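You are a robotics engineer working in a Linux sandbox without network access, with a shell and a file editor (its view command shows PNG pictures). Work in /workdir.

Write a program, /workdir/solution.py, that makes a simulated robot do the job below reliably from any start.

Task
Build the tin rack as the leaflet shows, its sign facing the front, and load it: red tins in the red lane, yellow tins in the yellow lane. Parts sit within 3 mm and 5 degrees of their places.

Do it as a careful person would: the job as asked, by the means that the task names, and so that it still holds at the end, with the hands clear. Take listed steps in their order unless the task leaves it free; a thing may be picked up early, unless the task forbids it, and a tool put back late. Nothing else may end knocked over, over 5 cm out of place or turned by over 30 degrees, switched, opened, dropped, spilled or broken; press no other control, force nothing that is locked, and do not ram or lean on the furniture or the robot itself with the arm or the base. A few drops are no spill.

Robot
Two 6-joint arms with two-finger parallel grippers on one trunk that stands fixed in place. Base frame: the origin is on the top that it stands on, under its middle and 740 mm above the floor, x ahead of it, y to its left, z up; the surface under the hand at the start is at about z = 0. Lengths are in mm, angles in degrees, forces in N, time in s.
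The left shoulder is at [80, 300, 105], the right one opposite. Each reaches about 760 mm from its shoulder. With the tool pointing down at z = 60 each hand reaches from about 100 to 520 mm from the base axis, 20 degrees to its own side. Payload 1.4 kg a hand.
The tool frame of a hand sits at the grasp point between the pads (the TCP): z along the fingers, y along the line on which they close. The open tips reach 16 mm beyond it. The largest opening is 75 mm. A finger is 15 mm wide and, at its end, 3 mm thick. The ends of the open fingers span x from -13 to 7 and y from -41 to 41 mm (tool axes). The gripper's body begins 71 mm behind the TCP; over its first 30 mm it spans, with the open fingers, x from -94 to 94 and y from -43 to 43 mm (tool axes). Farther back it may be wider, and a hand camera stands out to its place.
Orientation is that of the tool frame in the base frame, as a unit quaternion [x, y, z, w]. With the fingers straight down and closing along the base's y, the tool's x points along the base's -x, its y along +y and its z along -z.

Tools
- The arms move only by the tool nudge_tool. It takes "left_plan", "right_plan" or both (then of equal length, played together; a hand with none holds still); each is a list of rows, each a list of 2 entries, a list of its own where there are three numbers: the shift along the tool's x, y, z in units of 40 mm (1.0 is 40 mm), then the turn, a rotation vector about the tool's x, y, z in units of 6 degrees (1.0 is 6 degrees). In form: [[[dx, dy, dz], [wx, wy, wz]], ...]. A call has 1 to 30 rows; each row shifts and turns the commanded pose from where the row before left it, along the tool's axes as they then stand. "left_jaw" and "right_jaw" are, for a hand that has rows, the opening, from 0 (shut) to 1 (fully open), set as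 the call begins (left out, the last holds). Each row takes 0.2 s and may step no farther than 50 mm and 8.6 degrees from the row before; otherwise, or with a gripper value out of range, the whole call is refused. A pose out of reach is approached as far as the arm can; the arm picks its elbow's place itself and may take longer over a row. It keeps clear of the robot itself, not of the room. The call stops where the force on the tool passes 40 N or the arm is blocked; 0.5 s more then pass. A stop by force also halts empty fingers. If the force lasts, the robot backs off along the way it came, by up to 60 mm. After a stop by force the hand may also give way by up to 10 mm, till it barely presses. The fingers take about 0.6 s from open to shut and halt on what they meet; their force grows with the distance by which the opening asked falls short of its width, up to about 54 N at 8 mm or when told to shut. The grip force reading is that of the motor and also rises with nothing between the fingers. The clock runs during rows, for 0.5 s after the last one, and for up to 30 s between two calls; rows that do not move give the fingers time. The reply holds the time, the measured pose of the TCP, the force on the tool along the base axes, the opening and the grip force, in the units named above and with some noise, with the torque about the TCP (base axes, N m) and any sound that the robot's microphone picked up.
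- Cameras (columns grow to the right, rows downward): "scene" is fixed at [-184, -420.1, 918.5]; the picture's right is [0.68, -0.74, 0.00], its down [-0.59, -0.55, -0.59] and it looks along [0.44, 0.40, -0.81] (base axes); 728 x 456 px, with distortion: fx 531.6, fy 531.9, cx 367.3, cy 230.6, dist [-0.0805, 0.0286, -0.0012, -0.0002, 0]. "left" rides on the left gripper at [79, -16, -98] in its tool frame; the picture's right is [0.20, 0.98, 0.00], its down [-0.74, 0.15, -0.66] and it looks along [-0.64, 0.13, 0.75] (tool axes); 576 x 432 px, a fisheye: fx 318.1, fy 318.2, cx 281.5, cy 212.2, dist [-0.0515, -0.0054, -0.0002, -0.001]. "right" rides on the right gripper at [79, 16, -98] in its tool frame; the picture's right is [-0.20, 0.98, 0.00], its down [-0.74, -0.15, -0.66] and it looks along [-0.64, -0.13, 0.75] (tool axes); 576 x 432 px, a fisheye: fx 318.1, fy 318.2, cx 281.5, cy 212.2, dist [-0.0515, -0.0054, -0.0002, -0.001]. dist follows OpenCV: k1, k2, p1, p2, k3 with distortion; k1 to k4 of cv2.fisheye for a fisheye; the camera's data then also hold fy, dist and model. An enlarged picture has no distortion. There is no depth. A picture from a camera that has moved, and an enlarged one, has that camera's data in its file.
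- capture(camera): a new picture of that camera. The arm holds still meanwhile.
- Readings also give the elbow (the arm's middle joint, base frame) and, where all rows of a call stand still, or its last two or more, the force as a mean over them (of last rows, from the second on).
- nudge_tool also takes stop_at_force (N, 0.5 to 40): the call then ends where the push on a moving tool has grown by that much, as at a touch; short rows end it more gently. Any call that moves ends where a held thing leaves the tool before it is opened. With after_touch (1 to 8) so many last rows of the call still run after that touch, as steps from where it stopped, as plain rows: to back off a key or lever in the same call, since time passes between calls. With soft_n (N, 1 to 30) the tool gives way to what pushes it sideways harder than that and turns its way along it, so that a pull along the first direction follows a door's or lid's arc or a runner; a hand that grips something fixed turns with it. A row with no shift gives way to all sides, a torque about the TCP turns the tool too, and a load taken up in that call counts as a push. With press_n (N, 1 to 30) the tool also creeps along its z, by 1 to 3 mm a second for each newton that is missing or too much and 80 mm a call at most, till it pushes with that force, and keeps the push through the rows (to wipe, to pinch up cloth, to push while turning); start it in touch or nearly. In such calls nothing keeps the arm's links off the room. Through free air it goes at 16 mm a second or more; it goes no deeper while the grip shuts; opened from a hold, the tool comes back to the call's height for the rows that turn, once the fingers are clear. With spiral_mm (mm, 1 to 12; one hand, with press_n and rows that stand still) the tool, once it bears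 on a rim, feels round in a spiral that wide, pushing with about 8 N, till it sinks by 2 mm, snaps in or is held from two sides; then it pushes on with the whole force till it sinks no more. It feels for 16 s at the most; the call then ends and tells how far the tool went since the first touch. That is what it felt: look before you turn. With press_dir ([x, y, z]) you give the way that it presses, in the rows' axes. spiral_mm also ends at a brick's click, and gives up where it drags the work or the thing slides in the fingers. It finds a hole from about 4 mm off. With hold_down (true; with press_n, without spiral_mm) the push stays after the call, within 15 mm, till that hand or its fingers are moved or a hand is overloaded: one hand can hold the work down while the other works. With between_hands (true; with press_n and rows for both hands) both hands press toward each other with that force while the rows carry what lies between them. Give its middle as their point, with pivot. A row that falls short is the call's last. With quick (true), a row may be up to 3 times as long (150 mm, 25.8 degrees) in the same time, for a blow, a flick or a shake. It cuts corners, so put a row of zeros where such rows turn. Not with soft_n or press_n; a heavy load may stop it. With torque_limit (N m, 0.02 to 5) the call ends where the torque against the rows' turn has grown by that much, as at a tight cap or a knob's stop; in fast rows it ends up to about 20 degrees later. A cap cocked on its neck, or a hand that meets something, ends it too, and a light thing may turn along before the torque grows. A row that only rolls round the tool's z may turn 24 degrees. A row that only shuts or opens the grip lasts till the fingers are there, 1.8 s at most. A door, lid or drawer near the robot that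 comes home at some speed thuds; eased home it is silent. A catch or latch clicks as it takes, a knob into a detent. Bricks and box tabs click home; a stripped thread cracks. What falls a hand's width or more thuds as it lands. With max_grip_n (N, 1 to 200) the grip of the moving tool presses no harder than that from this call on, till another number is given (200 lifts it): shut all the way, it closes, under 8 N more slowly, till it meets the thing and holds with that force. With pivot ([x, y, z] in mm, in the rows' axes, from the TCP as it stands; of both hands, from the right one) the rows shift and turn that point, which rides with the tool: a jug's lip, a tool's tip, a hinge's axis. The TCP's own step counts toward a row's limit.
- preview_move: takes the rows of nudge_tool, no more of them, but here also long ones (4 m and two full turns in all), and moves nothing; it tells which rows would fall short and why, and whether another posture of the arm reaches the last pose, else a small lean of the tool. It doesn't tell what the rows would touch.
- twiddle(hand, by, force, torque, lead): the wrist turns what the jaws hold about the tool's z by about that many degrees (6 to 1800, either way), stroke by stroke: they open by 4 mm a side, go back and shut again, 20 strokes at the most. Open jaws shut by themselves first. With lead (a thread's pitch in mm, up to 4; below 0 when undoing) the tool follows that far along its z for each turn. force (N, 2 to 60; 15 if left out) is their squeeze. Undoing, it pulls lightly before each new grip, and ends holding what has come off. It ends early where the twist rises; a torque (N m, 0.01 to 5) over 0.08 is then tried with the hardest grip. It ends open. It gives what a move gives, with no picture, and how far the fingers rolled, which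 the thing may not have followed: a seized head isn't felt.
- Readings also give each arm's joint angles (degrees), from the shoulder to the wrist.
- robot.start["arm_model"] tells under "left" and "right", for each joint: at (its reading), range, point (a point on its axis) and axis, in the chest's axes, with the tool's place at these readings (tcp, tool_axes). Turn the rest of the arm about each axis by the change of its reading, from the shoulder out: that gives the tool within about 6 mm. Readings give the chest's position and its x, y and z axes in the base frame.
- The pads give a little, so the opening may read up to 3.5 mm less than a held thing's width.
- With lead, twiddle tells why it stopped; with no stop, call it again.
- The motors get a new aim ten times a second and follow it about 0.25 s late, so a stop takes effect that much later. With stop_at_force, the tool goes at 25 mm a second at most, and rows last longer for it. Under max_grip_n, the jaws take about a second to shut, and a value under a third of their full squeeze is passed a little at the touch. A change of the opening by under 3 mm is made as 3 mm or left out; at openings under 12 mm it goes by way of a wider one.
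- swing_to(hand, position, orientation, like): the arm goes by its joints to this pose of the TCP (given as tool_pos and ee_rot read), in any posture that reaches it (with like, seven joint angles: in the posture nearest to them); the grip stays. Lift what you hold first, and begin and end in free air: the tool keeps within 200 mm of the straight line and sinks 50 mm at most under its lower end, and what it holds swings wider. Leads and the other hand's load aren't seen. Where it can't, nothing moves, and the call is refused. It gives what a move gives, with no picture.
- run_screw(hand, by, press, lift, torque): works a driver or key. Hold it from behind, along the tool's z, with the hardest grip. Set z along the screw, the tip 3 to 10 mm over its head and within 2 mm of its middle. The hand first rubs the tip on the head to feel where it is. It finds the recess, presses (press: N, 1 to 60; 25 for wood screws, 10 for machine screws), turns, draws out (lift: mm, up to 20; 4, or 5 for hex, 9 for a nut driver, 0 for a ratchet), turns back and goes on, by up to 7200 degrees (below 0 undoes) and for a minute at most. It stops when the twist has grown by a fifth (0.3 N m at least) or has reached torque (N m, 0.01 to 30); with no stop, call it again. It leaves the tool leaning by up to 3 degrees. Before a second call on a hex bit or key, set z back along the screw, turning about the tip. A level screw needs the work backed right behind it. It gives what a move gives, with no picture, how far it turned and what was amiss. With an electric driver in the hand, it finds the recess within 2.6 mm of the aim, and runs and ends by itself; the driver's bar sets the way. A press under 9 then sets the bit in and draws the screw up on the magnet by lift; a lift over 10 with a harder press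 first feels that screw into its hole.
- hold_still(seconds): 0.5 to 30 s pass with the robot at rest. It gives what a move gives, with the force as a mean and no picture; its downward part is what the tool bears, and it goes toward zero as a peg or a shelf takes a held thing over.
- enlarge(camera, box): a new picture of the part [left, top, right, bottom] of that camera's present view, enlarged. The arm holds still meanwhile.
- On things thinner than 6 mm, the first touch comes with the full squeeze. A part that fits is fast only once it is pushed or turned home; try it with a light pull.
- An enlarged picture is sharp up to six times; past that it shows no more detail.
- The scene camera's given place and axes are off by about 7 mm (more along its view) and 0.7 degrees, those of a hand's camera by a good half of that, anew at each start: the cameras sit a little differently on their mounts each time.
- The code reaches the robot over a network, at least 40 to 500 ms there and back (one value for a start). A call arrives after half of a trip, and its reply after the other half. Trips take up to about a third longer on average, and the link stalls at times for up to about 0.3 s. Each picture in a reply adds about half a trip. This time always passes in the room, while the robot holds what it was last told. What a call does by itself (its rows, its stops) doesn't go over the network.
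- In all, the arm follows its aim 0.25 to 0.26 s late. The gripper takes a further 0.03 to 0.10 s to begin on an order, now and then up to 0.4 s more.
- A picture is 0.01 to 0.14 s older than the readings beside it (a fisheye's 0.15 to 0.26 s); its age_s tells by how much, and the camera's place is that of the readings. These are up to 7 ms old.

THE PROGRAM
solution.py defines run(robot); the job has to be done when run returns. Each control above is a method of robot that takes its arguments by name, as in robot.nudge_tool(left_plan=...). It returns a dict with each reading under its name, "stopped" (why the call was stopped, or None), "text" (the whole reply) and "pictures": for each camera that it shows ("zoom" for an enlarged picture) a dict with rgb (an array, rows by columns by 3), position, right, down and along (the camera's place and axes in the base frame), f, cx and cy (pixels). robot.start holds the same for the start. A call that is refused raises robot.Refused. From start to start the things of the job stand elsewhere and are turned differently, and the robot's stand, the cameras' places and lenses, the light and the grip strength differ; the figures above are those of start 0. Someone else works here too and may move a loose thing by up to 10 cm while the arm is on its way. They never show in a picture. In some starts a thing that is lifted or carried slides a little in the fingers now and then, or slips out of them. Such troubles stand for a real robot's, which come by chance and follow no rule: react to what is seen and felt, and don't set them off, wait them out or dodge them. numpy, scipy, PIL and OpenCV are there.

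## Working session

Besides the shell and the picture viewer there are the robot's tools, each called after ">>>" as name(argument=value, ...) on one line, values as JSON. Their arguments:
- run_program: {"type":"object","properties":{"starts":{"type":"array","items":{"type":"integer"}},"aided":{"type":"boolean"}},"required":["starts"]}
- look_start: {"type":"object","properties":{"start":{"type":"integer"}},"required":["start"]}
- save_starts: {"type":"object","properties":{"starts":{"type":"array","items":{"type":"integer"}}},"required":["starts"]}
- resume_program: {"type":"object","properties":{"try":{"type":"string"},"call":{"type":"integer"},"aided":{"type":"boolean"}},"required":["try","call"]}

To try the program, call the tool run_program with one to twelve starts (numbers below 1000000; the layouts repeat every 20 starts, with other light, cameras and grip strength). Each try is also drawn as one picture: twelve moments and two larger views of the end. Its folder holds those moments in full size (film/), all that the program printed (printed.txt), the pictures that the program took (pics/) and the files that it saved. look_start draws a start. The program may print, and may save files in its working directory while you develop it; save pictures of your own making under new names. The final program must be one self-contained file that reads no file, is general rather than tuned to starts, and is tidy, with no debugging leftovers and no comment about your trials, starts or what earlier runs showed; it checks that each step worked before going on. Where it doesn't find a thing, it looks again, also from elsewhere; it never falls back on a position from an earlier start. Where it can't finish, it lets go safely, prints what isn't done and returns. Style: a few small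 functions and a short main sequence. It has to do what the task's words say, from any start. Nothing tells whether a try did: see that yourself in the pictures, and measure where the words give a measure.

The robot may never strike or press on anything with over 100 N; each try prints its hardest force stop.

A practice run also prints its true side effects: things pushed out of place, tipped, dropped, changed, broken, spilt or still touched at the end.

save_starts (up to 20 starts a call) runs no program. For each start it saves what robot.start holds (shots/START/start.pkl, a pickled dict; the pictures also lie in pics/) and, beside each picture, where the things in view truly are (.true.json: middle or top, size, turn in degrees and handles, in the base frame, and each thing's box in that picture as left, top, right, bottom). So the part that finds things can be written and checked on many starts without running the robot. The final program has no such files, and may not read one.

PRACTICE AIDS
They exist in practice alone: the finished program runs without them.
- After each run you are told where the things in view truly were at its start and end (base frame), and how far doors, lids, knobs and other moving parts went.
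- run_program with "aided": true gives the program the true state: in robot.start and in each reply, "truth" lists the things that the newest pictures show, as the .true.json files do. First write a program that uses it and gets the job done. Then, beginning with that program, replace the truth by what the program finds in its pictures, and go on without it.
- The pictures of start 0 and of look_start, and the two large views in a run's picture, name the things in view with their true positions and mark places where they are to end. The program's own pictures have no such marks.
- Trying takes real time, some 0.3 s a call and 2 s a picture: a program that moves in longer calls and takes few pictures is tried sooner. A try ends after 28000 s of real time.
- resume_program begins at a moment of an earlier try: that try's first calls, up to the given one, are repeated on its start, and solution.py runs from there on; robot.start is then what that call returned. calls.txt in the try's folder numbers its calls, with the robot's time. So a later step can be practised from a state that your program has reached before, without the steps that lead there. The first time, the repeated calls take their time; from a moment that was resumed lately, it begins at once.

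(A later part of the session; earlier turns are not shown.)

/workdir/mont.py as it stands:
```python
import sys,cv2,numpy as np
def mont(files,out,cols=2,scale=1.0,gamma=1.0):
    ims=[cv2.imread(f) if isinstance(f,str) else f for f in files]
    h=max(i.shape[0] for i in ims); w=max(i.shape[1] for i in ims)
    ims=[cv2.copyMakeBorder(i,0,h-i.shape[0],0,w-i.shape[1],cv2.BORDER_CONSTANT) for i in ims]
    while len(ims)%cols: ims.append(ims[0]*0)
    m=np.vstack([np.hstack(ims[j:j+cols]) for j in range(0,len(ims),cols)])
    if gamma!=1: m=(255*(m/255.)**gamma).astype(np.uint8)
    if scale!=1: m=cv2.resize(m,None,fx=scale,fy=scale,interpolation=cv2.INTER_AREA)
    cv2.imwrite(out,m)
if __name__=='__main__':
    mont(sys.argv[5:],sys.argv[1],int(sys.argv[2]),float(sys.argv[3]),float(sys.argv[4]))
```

```bash
cd /workdir; cat mis.sh; cat devrun.py; ./mis.sh 051_start125 2 14 10 | cut -c1-220
```

```text
#!/bin/bash
# mis.sh RUNDIR K BEFORE AFTER : log round the K-th mishap
D=$(ls -d /workdir/runs/$1* | tail -1); n=$(grep -n "MISHAP" $D/log.txt | sed -n "${2}p" | cut -d: -f1)
sed -n "$((n>$3?n-$3:1)),$((n+$4))p" $D/log.txt | sed 's/ s \[.*//; s/  */ /g; s/np.float64//g; s/array//g' | cut -c1-${5:-170}
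# ---- development helpers (never in the final file)
import pickle, time
np.set_printoptions(precision=2,suppress=True,linewidth=170)
LOG=open('log.txt','w')
def log(*a): print(*a,file=LOG,flush=True)
def truth_pose(t):
    n=t['name']; c=np.array(t['centre'],float); yaw=t['yaw']; z0=t['foot_top_z'][0]
    if n=='tin rack base': return BASE, shift(c[0],c[1],z0)@turn(Z,yaw)
    if n=='lane wall': return WALL, shift(c[0],c[1],z0)@turn(Z,yaw+90)
    if n=='cross bar': return BAR, shift(c[0],c[1],z0)@turn(Z,yaw)
    if n=='rack sign': return SIGN, shift(c[0],c[1],z0)@turn(Z,yaw)
    if n=='lane ramp': return RAMP, shift(c[0],c[1],c[2]-16)@turn(Z,yaw+90)
    if n=='tomato paste tin': return TINS['red'], shift(*c)@turn(Z,yaw)
    if n=='chilli paste tin': return TINS['yellow'], shift(*c)@turn(Z,yaw)
    return None,None
_n=[0,None,None,0]
_measure=World.measure
_init=Picture.__init__
def _pinit(self,data,eye):
    _init(self,data,eye); self.data=data
Picture.__init__=_pinit
def _m(self,thing,picture):
    eye=picture.eye; guess,cov=self.expect(eye,thing); bl=self.blockers(eye,thing)
    t0=time.process_time()
    f=_measure(self,thing,picture)
    if _n[1] is not picture:
        _n[0]+=1; _n[1]=picture; _n[3]=0
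        im=cv2.resize(picture.data['rgb'][...,::-1],None,fx=1.5,fy=1.5,interpolation=cv2.INTER_CUBIC)
        _n[2]=(255*(im/255.)**0.7).astype(np.uint8)
    e=seen_edges(picture,thing.shape,f.pose,bl)
    for u,v in picture.project(apply(f.pose,e[:,:3])):
        cv2.circle(_n[2],(int((u+0.5)*24-8),int((v+0.5)*24-8)),9,(0,255,0) if f.share>=0.6 else (0,0,255),-1,cv2.LINE_AA,4)
    cv2.imwrite(f'o{_n[0]:03d}.jpg',_n[2],[1,88])
    pickle.dump(dict(pic=picture.data,name=thing.shape.name,guess=guess,cov=cov,blockers=bl,pose=f.pose,opening=eye.opening),open(f'm{_n[0]:03d}_{_n[3]}.pkl','wb')); _n[3]+=1
    log(f'  o{_n[0]:03d} {eye.side[0]} {thing.shape.name:10s} {f.share:.2f}/{f.support:.2f}/{f.count} d',vector_of(inv(guess)@f.pose),'s',np.sqrt(np.diag(cov)),f'{time.process_time()-t0:.1f}s')
    return f
World.measure=_m
class Spy:
    def __init__(s,robot): s.r=robot; s.n=0; s.spent={}; s.t0=time.time(); s.start=robot.start; s.Refused=robot.Refused
    def __getattr__(s,name):
        f=getattr(s.r,name)
        def call(**k):
            t0=time.time(); r=f(**k); s.n+=1; s.spent[name]=s.spent.get(name,0)+time.time()-t0
            if 'time' in r and name not in('capture','enlarge'): s.last=r
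            if 'truth' in r: s.truth=r['truth']
            if name not in('capture','enlarge','preview_move'):
                side='left' if 'left_plan' in k else 'right'
                o={a:(np.round(b,1).tolist() if not isinstance(b,str) else b) for a,b in k.items() if 'plan' not in a}
                extra=' '.join(l for l in r['text'].split('\n') if l.split(':')[0] not in s.start and 'mean force' not in l and 'joints allow' not in l)
                log(f"#{s.n} {r['time']:.0f}s {side[0]} {len(k.get(side+'_plan',[]))} {o or ''} p",np.array(r[side+'_tool_pos']).round(1),'f',np.array(r.get(side+'_mean force',r[side+'_wrist_force'])).round(),'q',np.array(r[side+'_joint angles'])[[0,1,3,4,5,6]].round().astype(int),'g',r[side+'_finger_gap'],r['stopped'] or '',extra[:300])
            return r
        return call

# ---- checkpoints
import copyreg, os, glob, io
def _shape_named(n,o): return hand_shape(o) if n=='hand' else globals()[n]if n in globals() else TINS[n]
class _P(pickle.Pickler):
    def persistent_id(s,o):
        if isinstance(o,Spy): return ('robot',0)
        if isinstance(o,Shape):
            for n,v in list(globals().items())+list(TINS.items()):
                if v is o: return (n,0)
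            return ('hand',75)
def checkpoint(tag,world,state):
    with open(f'ck_{tag}_{world.robot.n}.pkl','wb') as f: _P(f).dump((world,state))
    log('== checkpoint',tag,'call',world.robot.n,'real',round(time.time()-world.robot.t0),{k[:4]:round(v) for k,v in world.robot.spent.items()})
def restore(path,robot):
    class U(pickle.Unpickler):
        def persistent_load(s,k): return robot if k[0]=='robot' else _shape_named(*k)
        def find_class(s,m,n): return globals()[n] if n in('World','Arm','Part','Picture','Step','Seat') else super().find_class(m,n)
    world,state=U(open(path,'rb')).load()
    for a in world.arms: a.shape=hand_shape(round(a.opening*2)/2)
    return world,state
import sys as _sys, types as _types
_mod=_types.ModuleType('devsol'); _sys.modules['devsol']=_mod
for _c in (World,Arm,Part,Picture): _c.__module__='devsol'; setattr(_mod,_c.__name__,_c)
_st={}
def trouble(step,mishap):
    _st['n']+=1; _st['all']+=1; print('  step',_st['k'],'call',_st['world'].robot.n,mishap)
    checkpoint(f"{_st['k']}m{_st['n']}",_st['world'],(_st['found'],_st['k']))
    if _st['n']>=_st['cfg'].get('mishaps',9): raise KeyboardInterrupt
def run(robot):
    robot=Spy(robot)
    cfg=eval(open('/workdir/cfg.txt').read())
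    if cfg.get('resume'):
        path=glob.glob('/workdir/runs/%s*/ck_%s_*.pkl'%cfg['resume'])[0]
        world,(found,k0)=restore(path,robot); world.__dict__.setdefault('leaflet',[450,world.base.pose()[1,3]]); robot.n=int(path.split('_')[-1][:-4])
        if 'm' in str(cfg['resume'][1]):
            real=advance
            def once(step): globals()['advance']=real; raise Mishap('resumed')
            globals()['advance']=once
    else:
        world=World(robot); found=survey(world); k0=0
        for p in world.parts: log(p.shape.name,vector_of(p.pose()))
    steps=leaflet(world,*found); _st.update(world=world,found=found,cfg=cfg,all=0)
    try:
        for k,step in enumerate(steps):
            if k0<=k<cfg.get('until',99) and k not in cfg.get('skip',()):
                _st.update(k=k,n=0); checkpoint(k,world,(found,k))
                try: do(step)
                except KeyboardInterrupt:
                    back_off(world)
                    if any(a.load for a in world.arms) or _st['all']>=14 or not world.base.known: raise
                    print('SKIPPED step',k)
    except (KeyboardInterrupt,Mishap) as e: print('STOPPED at step',k,e); return
    checkpoint(min(cfg.get('until',99),len(steps)),world,(found,cfg.get('until',99)))
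    if 'until' not in cfg:
        try: secure(steps)
        except Mishap as e: print('SECURE',e)
        withdraw(world)
    print('done, real',round(time.time()-robot.t0))
doubt (3, 3, 0, 0, 0, 2) right 0.64 against 0.69 True
 o207 l base 0.81/0.54/118 d [ 0.04 -0.54 -0.2 -0.07 0.02 -0. ]
 o208 r sign 0.92/0.47/115 d [ 0.12 0.05 0.22 0. -0.13 0.08]
 o209 l sign 0.97/0.92/60 d [-0.13 -0. -0.06 -0.03 -0.01 0. ]
change 0.71
entry (0, 0) [ 4.85 -0.15 11.83 -0.23 -5.28 0.31] lean 0.0
#385 598s l 5 p [193.1 106.2 55.5] f [ 0. -0. 0.] q [ 54 -9 128 49 81 -30] g 2.1 
#386 600s l 5 p [193.2 105.6 48.2] f [0. 1. 1.] q [ 54 -9 129 47 81 -30] g 2.1 
#387 601s l 5 p [193.2 112.1 48.4] f [ 0. -3. -0.] q [ 53 -10 131 47 80 -31] g 2.1 
#388 603s l 5 p [193.4 109.8 45. ] f [-1. 2. 0.] q [ 55 -6 128 49 83 -30] g 2.1 
#389 605s l 5 p [193.6 108.9 44.1] f [-1. 1. 1.] q [ 56 -5 127 50 83 -29] g 2.1 
felt [ 0.71 0.93 0.17 -0.06 -0.63 -0.01] 0.9
 o210 r base 0.66/0.28/178 d [-0.21 0.06 -0.15 -0.02 0.01 0. ]
 o210 r base 0.70/0.41/234 d [ -0.16 -10.05 -0.1 -0. -0. -0.01]
MISHAP the rack is not where it was
== checkpoint 7m1 call 390 real 1241 {'nudg': 539, 'prev': 69, 'capt': 237, 'enla': 122}
#391 608s l 8 p [194.7 109.3 145.9] f [-1. 2. -1.] q [ 55 -7 106 74 83 -30] g 2.1 
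#393 612s l 14 p [328.9 308.3 170.1] f [-2. -0. -1.] q [-2 8 85 85 88 -4] g 2.1 
#395 616s r 14 {'right_jaw': 1.0} p [267.3 -6.3 250.9] f [-2. -2. -2.] q [37 6 78 76 65 72] g 74.9 
 o211 r base 0.96/0.82/305 d [-1.29 -1.76 -1.62 -0.31 -0.03 0.09]
home? True [-221.35 191.82 121.98 -5.16 5.22 83.42] 388.4 129.6
watch 4.88 [ 42.86 -48.42 125.08 56.75 19.35 -35.1 ]
#398 620s r 10 {'right_jaw': 1.0} p [ 139.9 -118.7 218.5] f [ 1. -0. 2.] q [ 42 -48 124 58 70 35] g 74.9 
#400 623s l 10 p [174.5 99.4 136.2] f [ 1. -2. 1.] q [ 59 -7 108 71 90 6] g 2.1 
 o212 r base 0.80/0.47/315 d [ 1.02 1.47 -1.66 -0.2 -0.19 -0.27]
```

```bash
cd /workdir && ./mis.sh 051_start128 2 14 6 | cut -c1-220; echo; ./mis.sh 051_start128 3 14 8 | cut -c1-220
```

```text
 o172 l sign 0.93/0.29/68 d [ 0.57 -0.05 0.26 -0.09 0.28 0.26]
#345 540s l 6 p [169.6 115.4 84.7] f [ 0. -1. 1.] q [ 62 -8 120 62 88 -22] g 2.1 
 o173 r base 0.86/0.34/247 d [-0.07 0.1 -0.17 -0.04 -0.02 -0.02]
 o173 r base 0.87/0.45/247 d [-0.36 0.43 -0.68 -0.06 -0.06 -0.05]
doubt (3, 3, 0, 0, 0, 2) right 0.73 against 0.74 True
 o174 l base 0.90/0.72/126 d [ 1.6 0.75 2.06 0.14 -0.35 0.01]
 o175 r sign 0.95/0.79/122 d [-0.26 0.28 0.54 0.01 0.35 0.48]
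 o176 l sign 0.97/0.71/68 d [ 0.66 -0.28 0.52 -0.09 0.04 -0.04]
#348 544s l 5 p [171.1 116.6 65. ] f [1. 0. 0.] q [ 62 -7 124 58 87 -23] g 2.1 
hover 0.94 [ 0.16 0.32 -0.2 0.35 -0.17 -0.25]
#349 546s l 5 p [170.7 116.2 65.8] f [1. 1. 1.] q [ 62 -8 125 57 88 -22] g 2.1 
hover 0.68 [-0.04 -0.46 0.23 -0.12 0.02 0.21]
 o177 r base 0.82/0.17/222 d [ 0.02 0. -0.01 -0.02 -0.02 -0.02]
 o177 r base 0.84/0.26/222 d [-0.09 0.14 -0.21 -0.03 -0.03 -0.04]
MISHAP the rack is not where it was
== checkpoint 7m1 call 350 real 1192 {'nudg': 510, 'prev': 72, 'capt': 211, 'enla': 102}
#351 549s l 7 p [170.7 117.7 150.7] f [-1. 2. -1.] q [ 62 -9 107 77 88 -23] g 2.1 
#353 553s l 13 p [344.3 345. 171.4] f [-2. 0. -2.] q [ -8 12 81 85 89 -10] g 2.1 
#355 556s r 8 {'right_jaw': 1.0} p [254.9 24.4 237.5] f [-3. -2. -3.] q [44 12 73 79 68 77] g 75.0 
 o178 r base 0.99/0.95/259 d [-0.4 0.52 0.27 -0.03 0.07 -0.11]
home? True [-220.9 209.23 129.33 1.36 -1.83 82.66] 396.8 131.0

 o183 r base 0.87/0.46/238 d [-0.14 0.05 -0.07 0.01 0.02 -0.02]
 o184 l base 0.98/0.51/142 d [ 1.98 -0.57 1.16 0.02 -0.27 -0.13]
 o185 r sign 0.95/0.74/122 d [-0.16 0.01 0.34 0.09 0.28 0.14]
 o186 l sign 0.97/0.86/68 d [ 0.59 -0.03 0.45 0. 0.02 -0.03]
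#367 571s l 5 p [171.1 115.3 65.7] f [ 0. -0. 0.] q [ 62 -8 124 57 88 -23] g 2.1 
hover 0.77 [-0.13 0.18 -0.27 0.16 0.12 -0.06]
#368 573s l 5 p [170.1 116.5 65.5] f [0. 0. 0.] q [ 62 -8 124 58 87 -23] g 2.1 
hover 1.41 [ 0.1 0.11 -0.16 0.37 -0.2 0.21]
#369 575s l 5 p [170.5 117. 63.8] f [ 0. -1. 2.] q [ 62 -8 125 57 88 -23] g 2.1 
hover 1.45 [-0.18 0.07 0.29 -0.1 0.31 0.05]
#370 576s l 5 p [170.7 115.2 66.7] f [0. 1. 2.] q [ 62 -8 124 57 87 -23] g 2.1 
hover 1.13 [-0.04 -0.21 -0.2 0.16 -0.13 -0.05]
 o187 r base 0.85/0.27/214 d [-0.05 0. 0.02 -0. 0.02 -0.01]
 o187 r base 0.86/0.27/214 d [-0.08 0.08 -0.07 0.01 0. -0.03]
MISHAP the rack is not where it was
== checkpoint 7m2 call 371 real 1254 {'nudg': 543, 'prev': 79, 'capt': 220, 'enla': 110}
#372 580s l 7 p [171. 116.1 151. ] f [-0. 1. -0.] q [ 62 -9 106 77 87 -23] g 2.1 
#374 583s r 11 p [ 330.6 -306.2 169.4] f [-3. 1. -2.] q [-1 9 85 85 92 3] g 75.0 
#376 586s l 13 p [341.9 342.2 171.6] f [-3. -0. -3.] q [-8 11 81 85 89 -9] g 2.1 
#378 590s r 12 {'right_jaw': 1.0} p [255.9 23.3 238.8] f [-1. -3. -2.] q [44 12 72 80 69 77] g 75.0 
 o188 r base 0.99/0.95/252 d [-1.42 -0.53 0.44 -0.07 0.14 0.02]
home? True [-218.41 206.21 129.29 1.36 -1.88 83.05] 393.3 130.9
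watch 5.96 [ 20.94 -27.94 112.64 73.13 63.86 16.24]
```

```bash
cd /workdir && python3 mont.py v/m.png 2 1.0 1.0 runs/051_start128/o177.jpg runs/051_start128/o187.jpg runs/051_start125/o210.jpg runs/051_start125/o212.jpg && ./mis.sh 051_start125 1 10 12 | cut -c1-200; echo; ./mis.sh 051_start134 2 10 12 | cut -c1-200
```

```text
== checkpoint 5 call 248 real 837 {'nudg': 351, 'prev': 48, 'capt': 154, 'enla': 73}
home? True [-253.47 -34.44 -58.79 0.2 0.02 84.38] 350.1 -58.7
grip cross bar 0.85 [-26. 0. 32.27] [ 0.26 0. -0.97] [0. 1. 0.] [ 0. 101.5 68. 0. 0. 0. ] left
watch 2.94 [ 50.79 -38.69 114.24 64.77 6.42 1.61]
#250 398s l 13 {'left_jaw': 0.4} p [305.5 336.5 101.5] f [3. 1. 2.] q [ -9 -8 116 58 86 -10] g 28.1 
 o123 l cross bar 0.88/0.26/152 d [-0.4 1.24 -0.67 0.05 0.12 -0.09]
 o123 l cross bar 0.88/0.26/152 d [-0.4 1.24 -0.67 0.05 0.12 -0.09]
#252 401s l 5 p [314.9 337.4 61.4] f [-0. 1. 2.] q [ -9 -4 122 49 86 -10] g 28.1 
 o124 l cross bar 0.72/0.07/155 d [-3.74 -0.85 -2.95 -0.03 0.69 -0.1 ]
 o124 l cross bar 0.72/0.07/155 d [-3.74 -0.85 -2.95 -0.03 0.69 -0.1 ]
MISHAP the cross bar is not where it was
== checkpoint 5m1 call 253 real 853 {'nudg': 356, 'prev': 49, 'capt': 158, 'enla': 73}
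#255 405s r 11 p [ 338.1 -297. 168.7] f [-3. -0. -3.] q [ 0 10 83 85 89 -1] g 74.9 
#257 409s l 16 {'left_jaw': 1.0} p [249.3 324.7 224.8] f [ 0. -1. -2.] q [-45 -31 113 82 60 58] g 74.9 
 o125 l cross bar 0.91/0.69/173 d [ 0.49 -0.02 -0.09 0.01 0. 0.11]
home? True [-252.88 -33.03 -58.83 0.18 -0.04 84.45] 349.8 -58.8
grip cross bar 0.73 [-26. 0. 32.27] [ 0.26 0. -0.97] [0. 1. 0.] [ 0. 101.5 68. 0. 0. 0. ] left
watch 2.36 [ 52.86 -12.73 95.7 59.66 8.57 -65.45]
#260 414s r 12 {'right_jaw': 1.0} p [202.6 -3.4 255.4] f [2. 0. 2.] q [ 53 -13 96 60 81 65] g 74.9 
#262 418s l 16 {'left_jaw': 0.4} p [307.6 334.8 99.6] f [-1. -0. 1.] q [ -9 -8 117 58 87 -10] g 28.1 
 o126 l cross bar 0.91/0.72/153 d [-1.67 -1.52 -0.68 -0. 0.12 -0.59]
#264 420s l 5 p [314.9 334. 59.9] f [-1. 0. 1.] q [ -8 -4 122 49 86 -9] g 28.1 
 o127 l cross bar 0.88/0.64/168 d [ 0.22 -0.14 -0.18 0.1 -0.05 0.02]

 o137 l wall 0.98/0.06/98 d [-0.08 -0.12 -0.07 0.08 0.01 0. ]
home? True [-0.57 0.15 -0.96 -0.04 -0.06 -0.19] 0.8 -0.9
home? True [-0.57 0.15 -0.96 -0.04 -0.06 -0.19] 0.8 -0.9
== checkpoint 5 call 308 real 1004 {'nudg': 410, 'prev': 63, 'capt': 209, 'enla': 71}
home? True [-268.22 -129.31 -58.77 0.12 0.05 80.33] 354.4 -58.6
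grip cross bar 0.82 [-26. 0. 32.46] [ 0.42 0. -0.91] [0. 1. 0.] [ 0. 101.5 68. 0. 0. 0. ] left
watch 2.85 [ -4.87 -30.02 106.47 80.34 33.21 58.85]
#310 479s l 14 {'left_jaw': 0.4} p [266.2 247.1 111. ] f [ 0. -1. 2.] q [ 19 -32 133 50 98 9] g 28.2 
 o138 l cross bar 0.79/0.29/146 d [-0.27 -0. -0.7 0.05 0.13 -0.1 ]
 o138 l cross bar 0.79/0.29/146 d [-0.27 -0. -0.7 0.05 0.13 -0.1 ]
MISHAP the cross bar is not where it was
== checkpoint 5m1 call 311 real 1011 {'nudg': 413, 'prev': 64, 'capt': 210, 'enla': 71}
#312 481s l 4 p [265.7 248.1 142. ] f [-2. 1. -2.] q [ 18 -31 126 56 98 9] g 28.2 
#314 484s r 12 p [ 338. -303.2 169.8] f [-2. -0. -2.] q [-1 10 83 85 89 -1] g 75.0 
#316 487s l 6 {'left_jaw': 1.0} p [276.4 262.6 188.1] f [-2. -0. -3.] q [ 2 -10 99 81 83 14] g 75.0 
 o139 l cross bar 0.88/0.63/108 d [ 0.56 -0.02 0.03 -0.02 0. -0.06]
home? True [-267.79 -129.92 -58.8 0.13 -0.01 80.1 ] 353.7 -58.8
grip cross bar 0.87 [-26. 0. 32.46] [ 0.42 0. -0.91] [0. 1. 0.] [ 0. 101.5 68. 0. 0. 0. ] left
watch 2.02 [ 44.96 -11.22 86.59 78.99 1.46 -69.41]
#319 491s r 10 {'right_jaw': 1.0} p [225. -69.8 262.2] f [ 1. 0. -0.] q [ 45 -11 86 79 88 69] g 75.0 
#321 493s l 6 {'left_jaw': 0.4} p [264.5 250.3 103.4] f [2. 0. 1.] q [ 17 -30 133 50 96 7] g 28.4 
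 o140 l cross bar 0.93/0.84/136 d [-0.88 -0.78 -1.44 0. 0.23 -0.25]
#323 495s l 5 p [282.2 246.1 68.7] f [-1. -1. -0.] q [ 17 -26 139 39 96 7] g 28.4 
```

View /workdir/v/m.png

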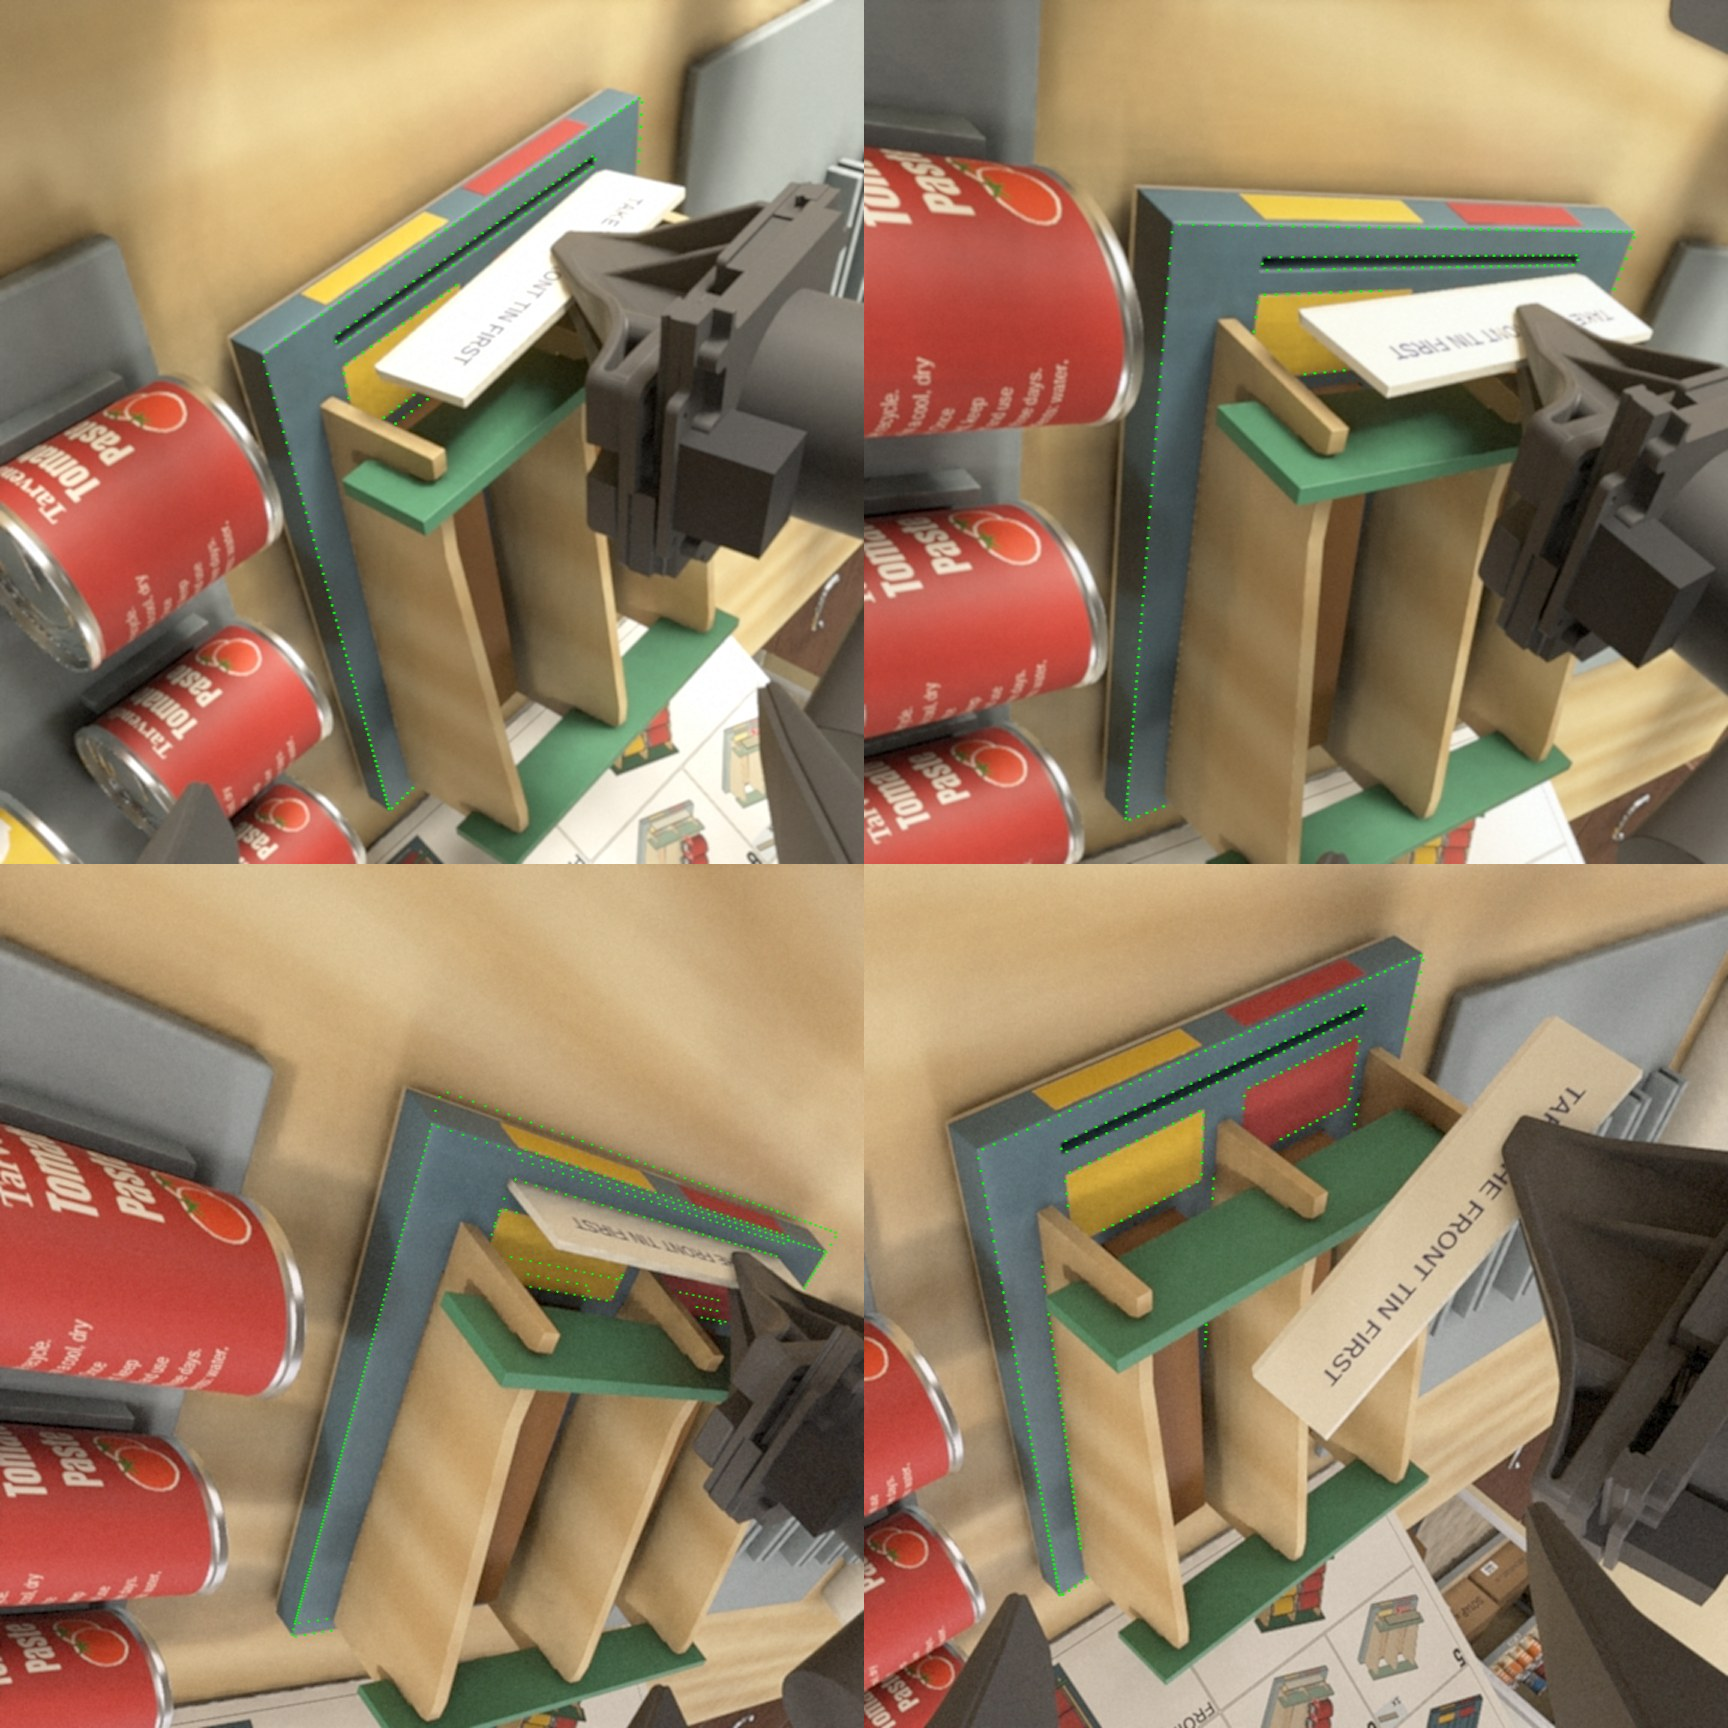

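```bash
cd /workdir && ./mis.sh 051_start133 3 14 12 | cut -c1-200; echo; ./mis.sh 051_start134 1 12 10 | cut -c1-200; echo;  ./mis.sh 051_start136 1 12 10 | cut -c1-200
```

```text
 o042 r ramp 0.99/0.99/188 d [-1.87 -3.26 1.33 -0.16 -0.09 0.99]
 o042 r ramp 0.76/0.51/190 d [ 2.88 3.7 1.32 -0.11 0.96 1.87]
NOTE ends 1 [ 4.46 -1.85 0.18]
grip ramp 0.75 [12. 0. 25.05] [-0.09 0. -1. ] [0. 1. 0.] [40. 5.5 16. 0. 0. 90. ] right
watch 2.43 [-40.35 -46.52 133.09 55.92 -20.95 -56.23]
#118 220s l 17 {'left_jaw': 1.0} p [194.7 153.6 153.1] f [ 1. -1. 2.] q [ 40 -47 133 56 70 -56] g 74.9 
#120 224s r 17 {'right_jaw': 0.7} p [ 176. -521.8 89.5] f [-0. 1. -1.] q [-54 4 109 68 95 -32] g 55.9 
 o043 r ramp 1.00/1.00/104 d [-0.8 0.02 -1.59 0.14 0.4 -0.21]
#122 226s r 5 p [ 168.7 -524.7 51.1] f [ 0. -0. 0.] q [-56 6 116 59 95 -33] g 55.9 
 o044 r ramp 0.99/0.98/106 d [-0.61 0.23 0.03 0.04 0.11 -0.22]
#124 227s r 3 p [ 165.9 -521.5 28.8] f [-0. -0. 2.] q [-56 7 120 54 95 -33] g 55.9 
#125 228s r 3 {'right_jaw': 0.0} p [ 166.4 -520.5 28.5] f [-0. 1. 0.] q [-56 7 120 54 95 -32] g 33.4 
#126 230s r 6 p [ 168.2 -519. 76.8] f [-0. -1. -2.] q [-55 4 113 65 94 -32] g 0.0 stopped in row 6 (right hand): the held thing left the tool; the commanded pose is now t
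SYNC stopped in row 6 (right hand): the held thing left the tool; the commanded pose is now the measured one [-55.18 3.19 111.93 65.41 -4.55 31.65] [ 0.08 0.04 0.16 -0.2 
MISHAP stopped in row 6 (right hand): the held thing left the tool; the commanded pose is now the measured one
== checkpoint 1m3 call 126 real 530 {'nudg': 128, 'prev': 58, 'capt': 86, 'enla': 11}
#127 232s r 3 {'right_jaw': 0.7} p [ 167.7 -519.4 76.5] f [ 0. -0. 0.] q [-55 4 113 65 94 -32] g 56.2 
#129 236s l 17 p [340.6 307. 172.3] f [-3. 0. -2.] q [-2 10 82 85 89 -2] g 74.9 
#131 238s r 8 {'right_jaw': 1.0} p [ 156.1 -469.9 173.4] f [ 1. -2. 1.] q [-33 -19 114 80 110 -53] g 74.9 
 o045 r ramp 1.00/1.00/137 d [ 5.4 2.83 0.45 -0.84 -0.72 -1.35]
home? True [-144.04 -495.21 -12.7 -2.68 0.62 -23.15] 546.5 -11.4
#134 243s r 19 {'right_jaw': 1.0} p [ 191.9 -461. 157. ] f [-2. 1. -1.] q [-50 -15 109 78 103 53] g 74.9 
 o046 r ramp 0.98/0.94/186 d [-0.4 0.99 -0.2 0.96 0.53 -0.59]
 o046 r ramp 0.78/0.48/186 d [ 0.27 -1.74 0.47 -1.43 -0.26 -0.65]
NOTE ends -1 [ 3.42 -1.84 0.61]
grip ramp 0.75 [12. 0. 25.05] [ 0.09 0. -1. ] [0. 1. 0.] [40. 5.5 16. 0. 0. 90. ] right
watch 2.37 [-11.2 -24.53 117.39 75.37 -45.58 -60.29]

NOTE ends 0 [10.02 1.74 0.01]
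grip ramp 0.4 [12. 0. 24.5] [-0. 0. -1.] [0. 1. 0.] [60. 0. 21. 0. 0. 50.] right
watch 2.32 [-15.95 26.38 69.77 79.67 -38.86 -57.12]
#133 235s l 13 {'left_jaw': 1.0} p [404.7 123.8 146.6] f [-2. 0. -1.] q [ 16 26 70 79 52 -57] g 75.0 
#135 237s r 9 {'right_jaw': 0.7} p [ 281.1 -476.4 94.8] f [-2. 2. -2.] q [-34 10 100 69 90 -30] g 56.0 
 o051 r ramp 0.96/0.73/151 d [ 0.45 -2.77 -0.36 -0.14 -0.74 -0.47]
#137 240s r 5 p [ 280.7 -475.4 57.6] f [ 0. -0. 1.] q [-34 12 106 61 90 -29] g 56.0 
 o052 r ramp 0.99/0.97/155 d [ 0.19 -2.63 -0.13 -0.16 -0.18 0.22]
#139 241s r 3 p [ 280.7 -473.3 34.4] f [-0. -0. 1.] q [-34 14 110 56 90 -29] g 56.0 
#140 242s r 3 {'right_jaw': 0.0} p [ 280.4 -473.3 34.7] f [-0. -0. -0.] q [-34 14 110 57 90 -29] g 33.4 
#141 244s r 6 p [ 280.3 -473. 83.8] f [ 0. 1. -1.] q [-34 12 101 68 90 -29] g 0.0 stopped in row 6 (right hand): the held thing left the tool; the commanded pose is now t
SYNC stopped in row 6 (right hand): the held thing left the tool; the commanded pose is now the measured one [-33.66 10.91 101. 68.16 -0.51 29.04] [ 0.04 0.37 -0.21 0.14 
MISHAP stopped in row 6 (right hand): the held thing left the tool; the commanded pose is now the measured one
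== checkpoint 1m1 call 141 real 553 {'nudg': 158, 'prev': 48, 'capt': 112, 'enla': 17}
#142 246s r 3 {'right_jaw': 0.7} p [ 280.3 -473.4 83.5] f [0. 0. 0.] q [-34 12 101 68 90 -29] g 56.2 
#144 249s l 13 p [350.4 296.3 175.4] f [ 3. -0. 2.] q [ 2 12 80 85 92 -1] g 75.0 
#146 252s r 6 {'right_jaw': 1.0} p [ 265.8 -439.8 179.4] f [-1. 0. -2.] q [-19 -3 97 82 102 -45] g 75.0 
 o053 r ramp 0.95/0.71/150 d [-0.68 1.29 0.03 0.4 0.16 0.12]
home? True [-105.11 -414.17 -6.28 0.86 2.71 170.9 ] 506.9 -4.6
#149 255s r 12 {'right_jaw': 1.0} p [ 284.3 -393.8 146.8] f [-0. -0. 1.] q [-13 -2 102 76 112 34] g 75.0 
 o054 r ramp 0.99/0.95/188 d [ 0.03 0.81 -0.61 -0.64 0.27 0.29]
 o054 r ramp 0.74/0.46/190 d [ 1.63 -1.27 -0.93 0.58 0.62 -0.34]
NOTE ends 0 [ 9.62 1.28 -0.17]

NOTE ends 1 [ 6.66 -0.8 1.62]
grip ramp 0.75 [12. 0. 25.96] [ 0.42 0. -0.91] [0. 1. 0.] [-40. 5.5 16. 0. 0. 90. ] right
watch 2.21 [ 23.81 -10.2 102.45 71.57 -41.05 -81.7 ]
#42 108s l 13 {'left_jaw': 1.0} p [343.2 342.4 194.2] f [1. 3. 2.] q [-24 -10 102 72 49 -82] g 75.0 
#44 111s r 10 {'right_jaw': 0.7} p [ 326.2 -254.1 93.1] f [ 1. -1. 1.] q [ 9 -14 125 43 92 10] g 56.1 
 o015 r ramp 1.00/1.00/110 d [ 2.64 5.01 3.88 0.48 -1.22 -0.79]
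#46 112s r 4 p [ 343.1 -247.8 61. ] f [ 1. -1. 2.] q [ 11 -10 130 33 93 11] g 56.1 
 o016 r ramp 1.00/1.00/117 d [-0.44 0.71 -0.03 0.24 -0.18 -0.02]
#48 114s r 3 p [ 350.1 -248.4 41.2] f [-1. 1. 2.] q [ 10 -7 132 28 93 11] g 56.1 
#49 116s r 3 {'right_jaw': 0.0} p [ 350.2 -248.6 41.5] f [-0. 0. -0.] q [ 10 -7 132 28 93 11] g 33.2 
#50 118s r 6 p [ 350.8 -250.1 89.2] f [ 0. -0. -2.] q [ 10 -10 123 39 93 11] g 0.0 stopped in row 5 (right hand): the held thing left the tool; the commanded pose is now 
SYNC stopped in row 5 (right hand): the held thing left the tool; the commanded pose is now the measured one [ 9.66 -10.36 122.27 40.27 -2.63 -10.97] [-0.3 0.36 -0.37 0.0
MISHAP stopped in row 5 (right hand): the held thing left the tool; the commanded pose is now the measured one
== checkpoint 0m1 call 50 real 317 {'nudg': 47, 'prev': 35, 'capt': 36}
#51 119s r 3 {'right_jaw': 0.7} p [ 350.7 -249.8 88.9] f [0. 0. 0.] q [ 10 -10 124 39 93 11] g 56.1 
#53 123s r 12 {'right_jaw': 1.0} p [ 288.8 -287.3 201.4] f [ 1. 1. -2.] q [-22 -12 104 81 65 46] g 75.0 
 o017 r ramp 0.99/0.94/132 d [-0.23 -2.65 -0.98 -0.15 0.47 0.21]
home? True [ -13.54 -399.04 -9.14 -0.27 1.32 -2.22] 402.2 -7.3
#56 128s r 18 {'right_jaw': 1.0} p [ 293.6 -340.7 155.7] f [-1. 0. 0.] q [-18 -8 104 80 65 -71] g 75.0 
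 o018 r ramp 0.96/0.74/195 d [-2.06 1.38 -0.4 -0.18 0.35 0.92]
 o018 r ramp 0.75/0.37/186 d [ 2.01 -2.18 -0.61 -0.28 0.15 0.47]
NOTE ends 1 [ 6.57 -0.46 1.7 ]
grip ramp 0.75 [12. 0. 25.96] [ 0.42 0. -0.91] [0. 1. 0.] [-40. 5.5 16. 0. 0. 90. ] right
```

```bash
cd /workdir && ./mis.sh 051_start126 1 62 6 | grep -v " wall \| cross bar " | cut -c1-170; cat pecks.sh; ./pecks.sh 051
```

```text
 o180 r red tin 0.88/0.83/107 d [ 2.14 -0.29 1.04 0.01 0.01 0.21]
#364 525s r 5 p [293.7 131.7 121.6] f [ 2. 4. -0.] q [ 59 32 68 52 77 -25] g 52.4 
hover 2.11 [ 0.07 1.05 -1.14 0.82 -0.02 -0.06]
#365 527s r 5 p [293.9 130.8 124.5] f [4. 5. 0.] q [ 59 31 68 52 77 -25] g 52.4 
hover 0.62 [-0.04 0.22 -0.29 0.15 0.07 -0.14]
 o181 r base 0.00/0.00/0 d [ 0. -0. -0. -0. -0. -0.]
 o181 r red tin 0.93/0.89/107 d [ 0.13 -0.01 -0. -0. -0.17 0.05]
change 0.76
entry (0, 0) [ 0.1 -0.1 13.61 -0.03 11.79 0.09] lean 0.7
#367 530s r 5 p [294. 130.4 111.8] f [ 2. 2. -1.] q [ 59 30 72 48 77 -25] g 52.4 
#368 531s r 5 p [292.9 122.1 111.8] f [ 3. 5. -0.] q [ 59 28 76 46 76 -26] g 52.4 
#369 533s r 5 p [294.1 126.8 105.8] f [-3. -5. -4.] q [ 61 42 51 68 82 -26] g 52.4 
#370 534s r 5 p [295.1 131.7 104.9] f [-2. -2. -4.] q [ 61 44 48 69 82 -26] g 52.4 
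#371 536s r 5 p [294.4 132. 91.7] f [ 0. 0. -1.] q [ 61 44 51 66 82 -25] g 52.4 
#372 538s r 5 p [294.6 132.1 80.6] f [ 3. 4. -0.] q [ 61 43 55 63 82 -25] g 52.4 
#373 539s r 5 p [294.7 132.3 70.3] f [ 2. 4. -0.] q [ 61 43 58 60 82 -25] g 52.4 
felt [-2.76 0.51 2.42 0.16 0.48 0.11] 2.8
 o182 r base 0.93/0.29/15 d [-1.73 0.06 1.23 0.1 0.32 0.02]
 o182 r red tin 0.96/0.93/74 d [-0.16 0. -0.21 0. -0.01 0.01]
seen [-2.11 1.31 -1.05 0. 0.1 -0.18] -1.0
#375 542s r 3 {'right_jaw': 0.8} p [295.7 133.9 72.3] f [-2. -2. -1.] q [ 61 42 58 60 82 -25] g 57.4 
#376 544s r 5 p [295.7 119.6 128.7] f [ 0. -1. -1.] q [ 60 38 53 67 81 -26] g 57.4 
 o183 r base 1.00/1.00/18 d [-0.92 0.64 1.16 0.11 0.24 -0.08]
 o183 r red tin 0.90/0.70/90 d [-1.06 -0.57 -0.76 0.01 -0.83 -0.09]
home? True [-1.02 -0.57 -0.72 -0. -0.82 -0.09] 1.5 -0.2
== checkpoint 10 call 377 real 1163 {'nudg': 588, 'prev': 53, 'capt': 207, 'enla': 97}
home? True [ 267.29 -109.75 -36.21 0.09 0.3 -171.38] 375.0 -35.3
grip red tin 0.78 [ 0. 0. -1.96] [-0.34 0. -0.94] [ 0. -1. 0.] [-40. 58.92 88.27 10. 0. 0. ] right
#379 549s r 11 {'right_jaw': 1.0} p [ 194.4 -149. 95. ] f [-0. 2. 1.] q [ 46 -23 129 60 76 -49] g 73.3 
 o184 r red tin 0.86/0.78/128 d [ 4.67 -0.48 -0.92 0.06 0.03 0.2 ]
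#381 551s r 5 p [ 192. -132.6 55. ] f [0. 0. 2.] q [ 49 -19 136 48 76 -46] g 73.3 
 o185 r red tin 0.85/0.60/126 d [ 1.38 1.22 1.22 -0.11 -0.12 0.38]
#383 553s r 3 p [ 191.5 -122.6 35.1] f [ 0. -0. 2.] q [ 51 -15 138 43 77 -44] g 73.3 
#384 555s r 3 {'right_jaw': 0.0} p [ 191.8 -122.9 34.9] f [-1. -1. -0.] q [ 51 -15 138 43 77 -44] g 52.4 
#385 557s r 6 p [ 191. -124.5 78.9] f [ 1. 0. -3.] q [ 51 -17 129 55 77 -44] g 52.4 
#387 560s r 11 p [334.3 120.5 145. ] f [-3. -6. -5.] q [ 58 32 62 55 84 -30] g 52.4 
 o186 r base 0.00/0.00/0 d [ 0. -0. 0. -0. -0. -0.]
 o186 r red tin 0.92/0.85/109 d [ 3.51 -0.33 0.65 -0.04 2.33 -0.06]
MISHAP the red tin has turned in the fingers
== checkpoint 10m1 call 388 real 1192 {'nudg': 604, 'prev': 55, 'capt': 214, 'enla': 97}
home? True [ 7.77 1.37 70.16 9.07 12.84 -0.23] 14.6 82.0
#390 562s r 3 p [338.5 126.6 149.7] f [ 1. 2. -1.] q [ 61 32 63 51 96 -30] g 52.4 
 o187 r base 0.00/0.00/0 d [-0. -0. -0. -0. 0. 0.]
for r in runs/$1*; do echo -n "$(basename $r): "; awk '/== checkpoint/{k=$3} /^entry/{n[k]++} END{for(i=0;i<14;i++){s=0; for(j in n){split(j,a,"m"); if(a[1]==i) s+=n[j]}; printf "%d ", s}; print ""}' $r/log.txt; donebash: ./pecks.sh: Permission denied
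```

```bash
cd /workdir && bash pecks.sh 051; grep -H "left the tool\|between the fingers" runs/0[2-5]*/printed.txt | sed 's/runs\///; s/\/printed.txt//' | cut -c1-130; grep -H "left the tool" runs/047*/calls.txt | head; cat slides.py | head -30
```

```text
051_start125: 1 1 1 1 1 1 1 4 1 1 1 1 1 1 
051_start126: 1 1 1 1 1 2 1 2 1 1 1 1 1 1 
051_start128: 1 1 1 1 1 1 3 3 1 1 1 1 1 1 
051_start129: 1 1 1 1 1 1 1 1 1 1 1 1 1 1 
051_start130: 1 1 1 1 1 3 1 1 1 1 1 1 1 1 
051_start132: 1 1 1 1 1 1 1 1 1 1 1 1 1 1 
051_start133: 1 1 1 1 2 3 1 1 1 1 1 1 1 1 
051_start134: 1 1 1 1 1 3 1 1 1 1 1 1 1 1 
051_start135: 1 1 1 1 1 1 1 3 1 1 1 1 1 1 
051_start136: 1 1 1 1 1 1 1 2 1 1 1 1 1 1 
051_start137: 1 2 1 1 1 3 1 3 1 1 1 1 1 1 
051_start138: 1 1 1 1 1 1 1 1 1 1 1 1 1 1 
024_start35:  step 0 call 54 stopped in row 28 (right hand): the held thing left the tool; the commanded pose is now the measured 
028_start45:  step 0 call 53 stopped in row 6 (right hand): the held thing left the tool; the commanded pose is now the measured o
032_start71:  step 0 call 82 stopped in row 6 (left hand): the held thing left the tool; the commanded pose is now the measured on
035_start71:  step 0 call 99 stopped in row 8 (left hand): the held thing left the tool; the commanded pose is now the measured on
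036_start50:  step 0 call 85 stopped in row 5 (left hand): the held thing left the tool; the commanded pose is now the measured on
036_start50:  step 0 call 122 stopped in row 6 (right hand): the held thing left the tool; the commanded pose is now the measured 
036_start50:  step 5 call 584 the cross bar is not between the fingers
039_start61:  step 5 call 240 the cross bar is not between the fingers
039_start67:  step 12 call 649 the yellow tin is not between the fingers
039_start68:  step 12 call 665 the yellow tin is not between the fingers
039_start69:  step 7 call 390 the sign is not between the fingers
041_start88:  step 0 call 88 stopped in row 7 (right hand): the held thing left the tool; the commanded pose is now the measured o
049_start116:  step 5 call 265 the cross bar is not between the fingers
049_start116:  step 5 call 281 the cross bar is not between the fingers
049_start116:  step 5 call 297 the cross bar is not between the fingers
049_start116:  step 5 call 313 the cross bar is not between the fingers
049_start116:  step 5 call 329 the cross bar is not between the fingers
049_start116:  step 5 call 345 the cross bar is not between the fingers
049_start116:  step 5 call 361 the cross bar is not between the fingers
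049_start116:  step 5 call 377 the cross bar is not between the fingers
051_start133:  step 1 call 126 stopped in row 6 (right hand): the held thing left the tool; the commanded pose is now the measured
051_start134:  step 1 call 141 stopped in row 6 (right hand): the held thing left the tool; the commanded pose is now the measured
051_start136:  step 0 call 50 stopped in row 5 (right hand): the held thing left the tool; the commanded pose is now the measured 
import glob,re,numpy as np
for f in sorted(glob.glob('runs/0[345]*/log.txt')):
    L=open(f).read().split('\n'); k=None
    for i,l in enumerate(L):
        m=re.match(r'== checkpoint (\S+)',l)
        if m: k=m[1]
        m=re.match(r'doubt \((5, 0, 10|10, 0, 15).*\) (\w+) (\S+) against (\S+)',l)
        if m and float(m[3])>0.8 and float(m[3])>float(m[4])+0.15:
            for j in (2,1):
                d=re.search(r'o\d+ \w (.*?)\s+\d\.\d\d/.* d \[(.*?)\]',L[i-j])
                if d and np.abs(np.array(d[2].split(),float)[[0,2]]).max()>4: print(f[5:17],k,d[1],np.array(d[2].split(),float)[[0,2,4]],m[3],m[4]); break
        if 'not between' in l: print(f[5:17],k,l)
```

```bash
cd /workdir && cat ckl.py && grep -n "def overlook" -A 14 src/h_grip.py
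```

```text
# load core + dev helpers offline; world(run,k) restores a checkpoint
import os,glob,sys
os.environ['OMP_NUM_THREADS']='1'
src=''.join(open(f).read() for f in sorted(glob.glob('/workdir/src/[a-x]_*.py')))+'\n'+open('/workdir/devrun.py').read().replace("open('log.txt','w')","open('/dev/null','w')")
exec(compile(src,'all','exec'))
World.measure=_measure
def load(run,k):
    w,(found,k0)=restore(glob.glob(f'/workdir/runs/{run}*/ck_{k}_*.pkl')[0],None)
    return w,leaflet(w,*found)
207:def overlook(eye, part, own=False):
208-    """A picture of the rack and a part, by the hand that handles it or the watching one. It tells where the rack is."""
209-    world, base = eye.world, eye.world.base
210-    picture = eye.snap(None if own else np.vstack([base.points(), part.points()]))
211-    marks = built(world, WALL, BAR) if part.shape.round else built(world, WALL) if part.shape is BAR else []
212-    seen = [world.see(base, picture, least=0.75) if own else world.see(base, picture, doubts=((3, 3, 0, 0, 0, 2),))]
213-    seen += [world.see(mark, picture, least=0.7, sure=0.85) for mark in marks]
214-    if not any(seen) and own == part.shape.round:
215-        base.known = False
216-        raise Mishap("the rack is not where it was")
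217-    return picture
218-
219-
220-def behold(arm, part, doubts):
221-    """Measure a part against the rack: a tin by the arm's own camera, other parts by both arms' cameras."""
```

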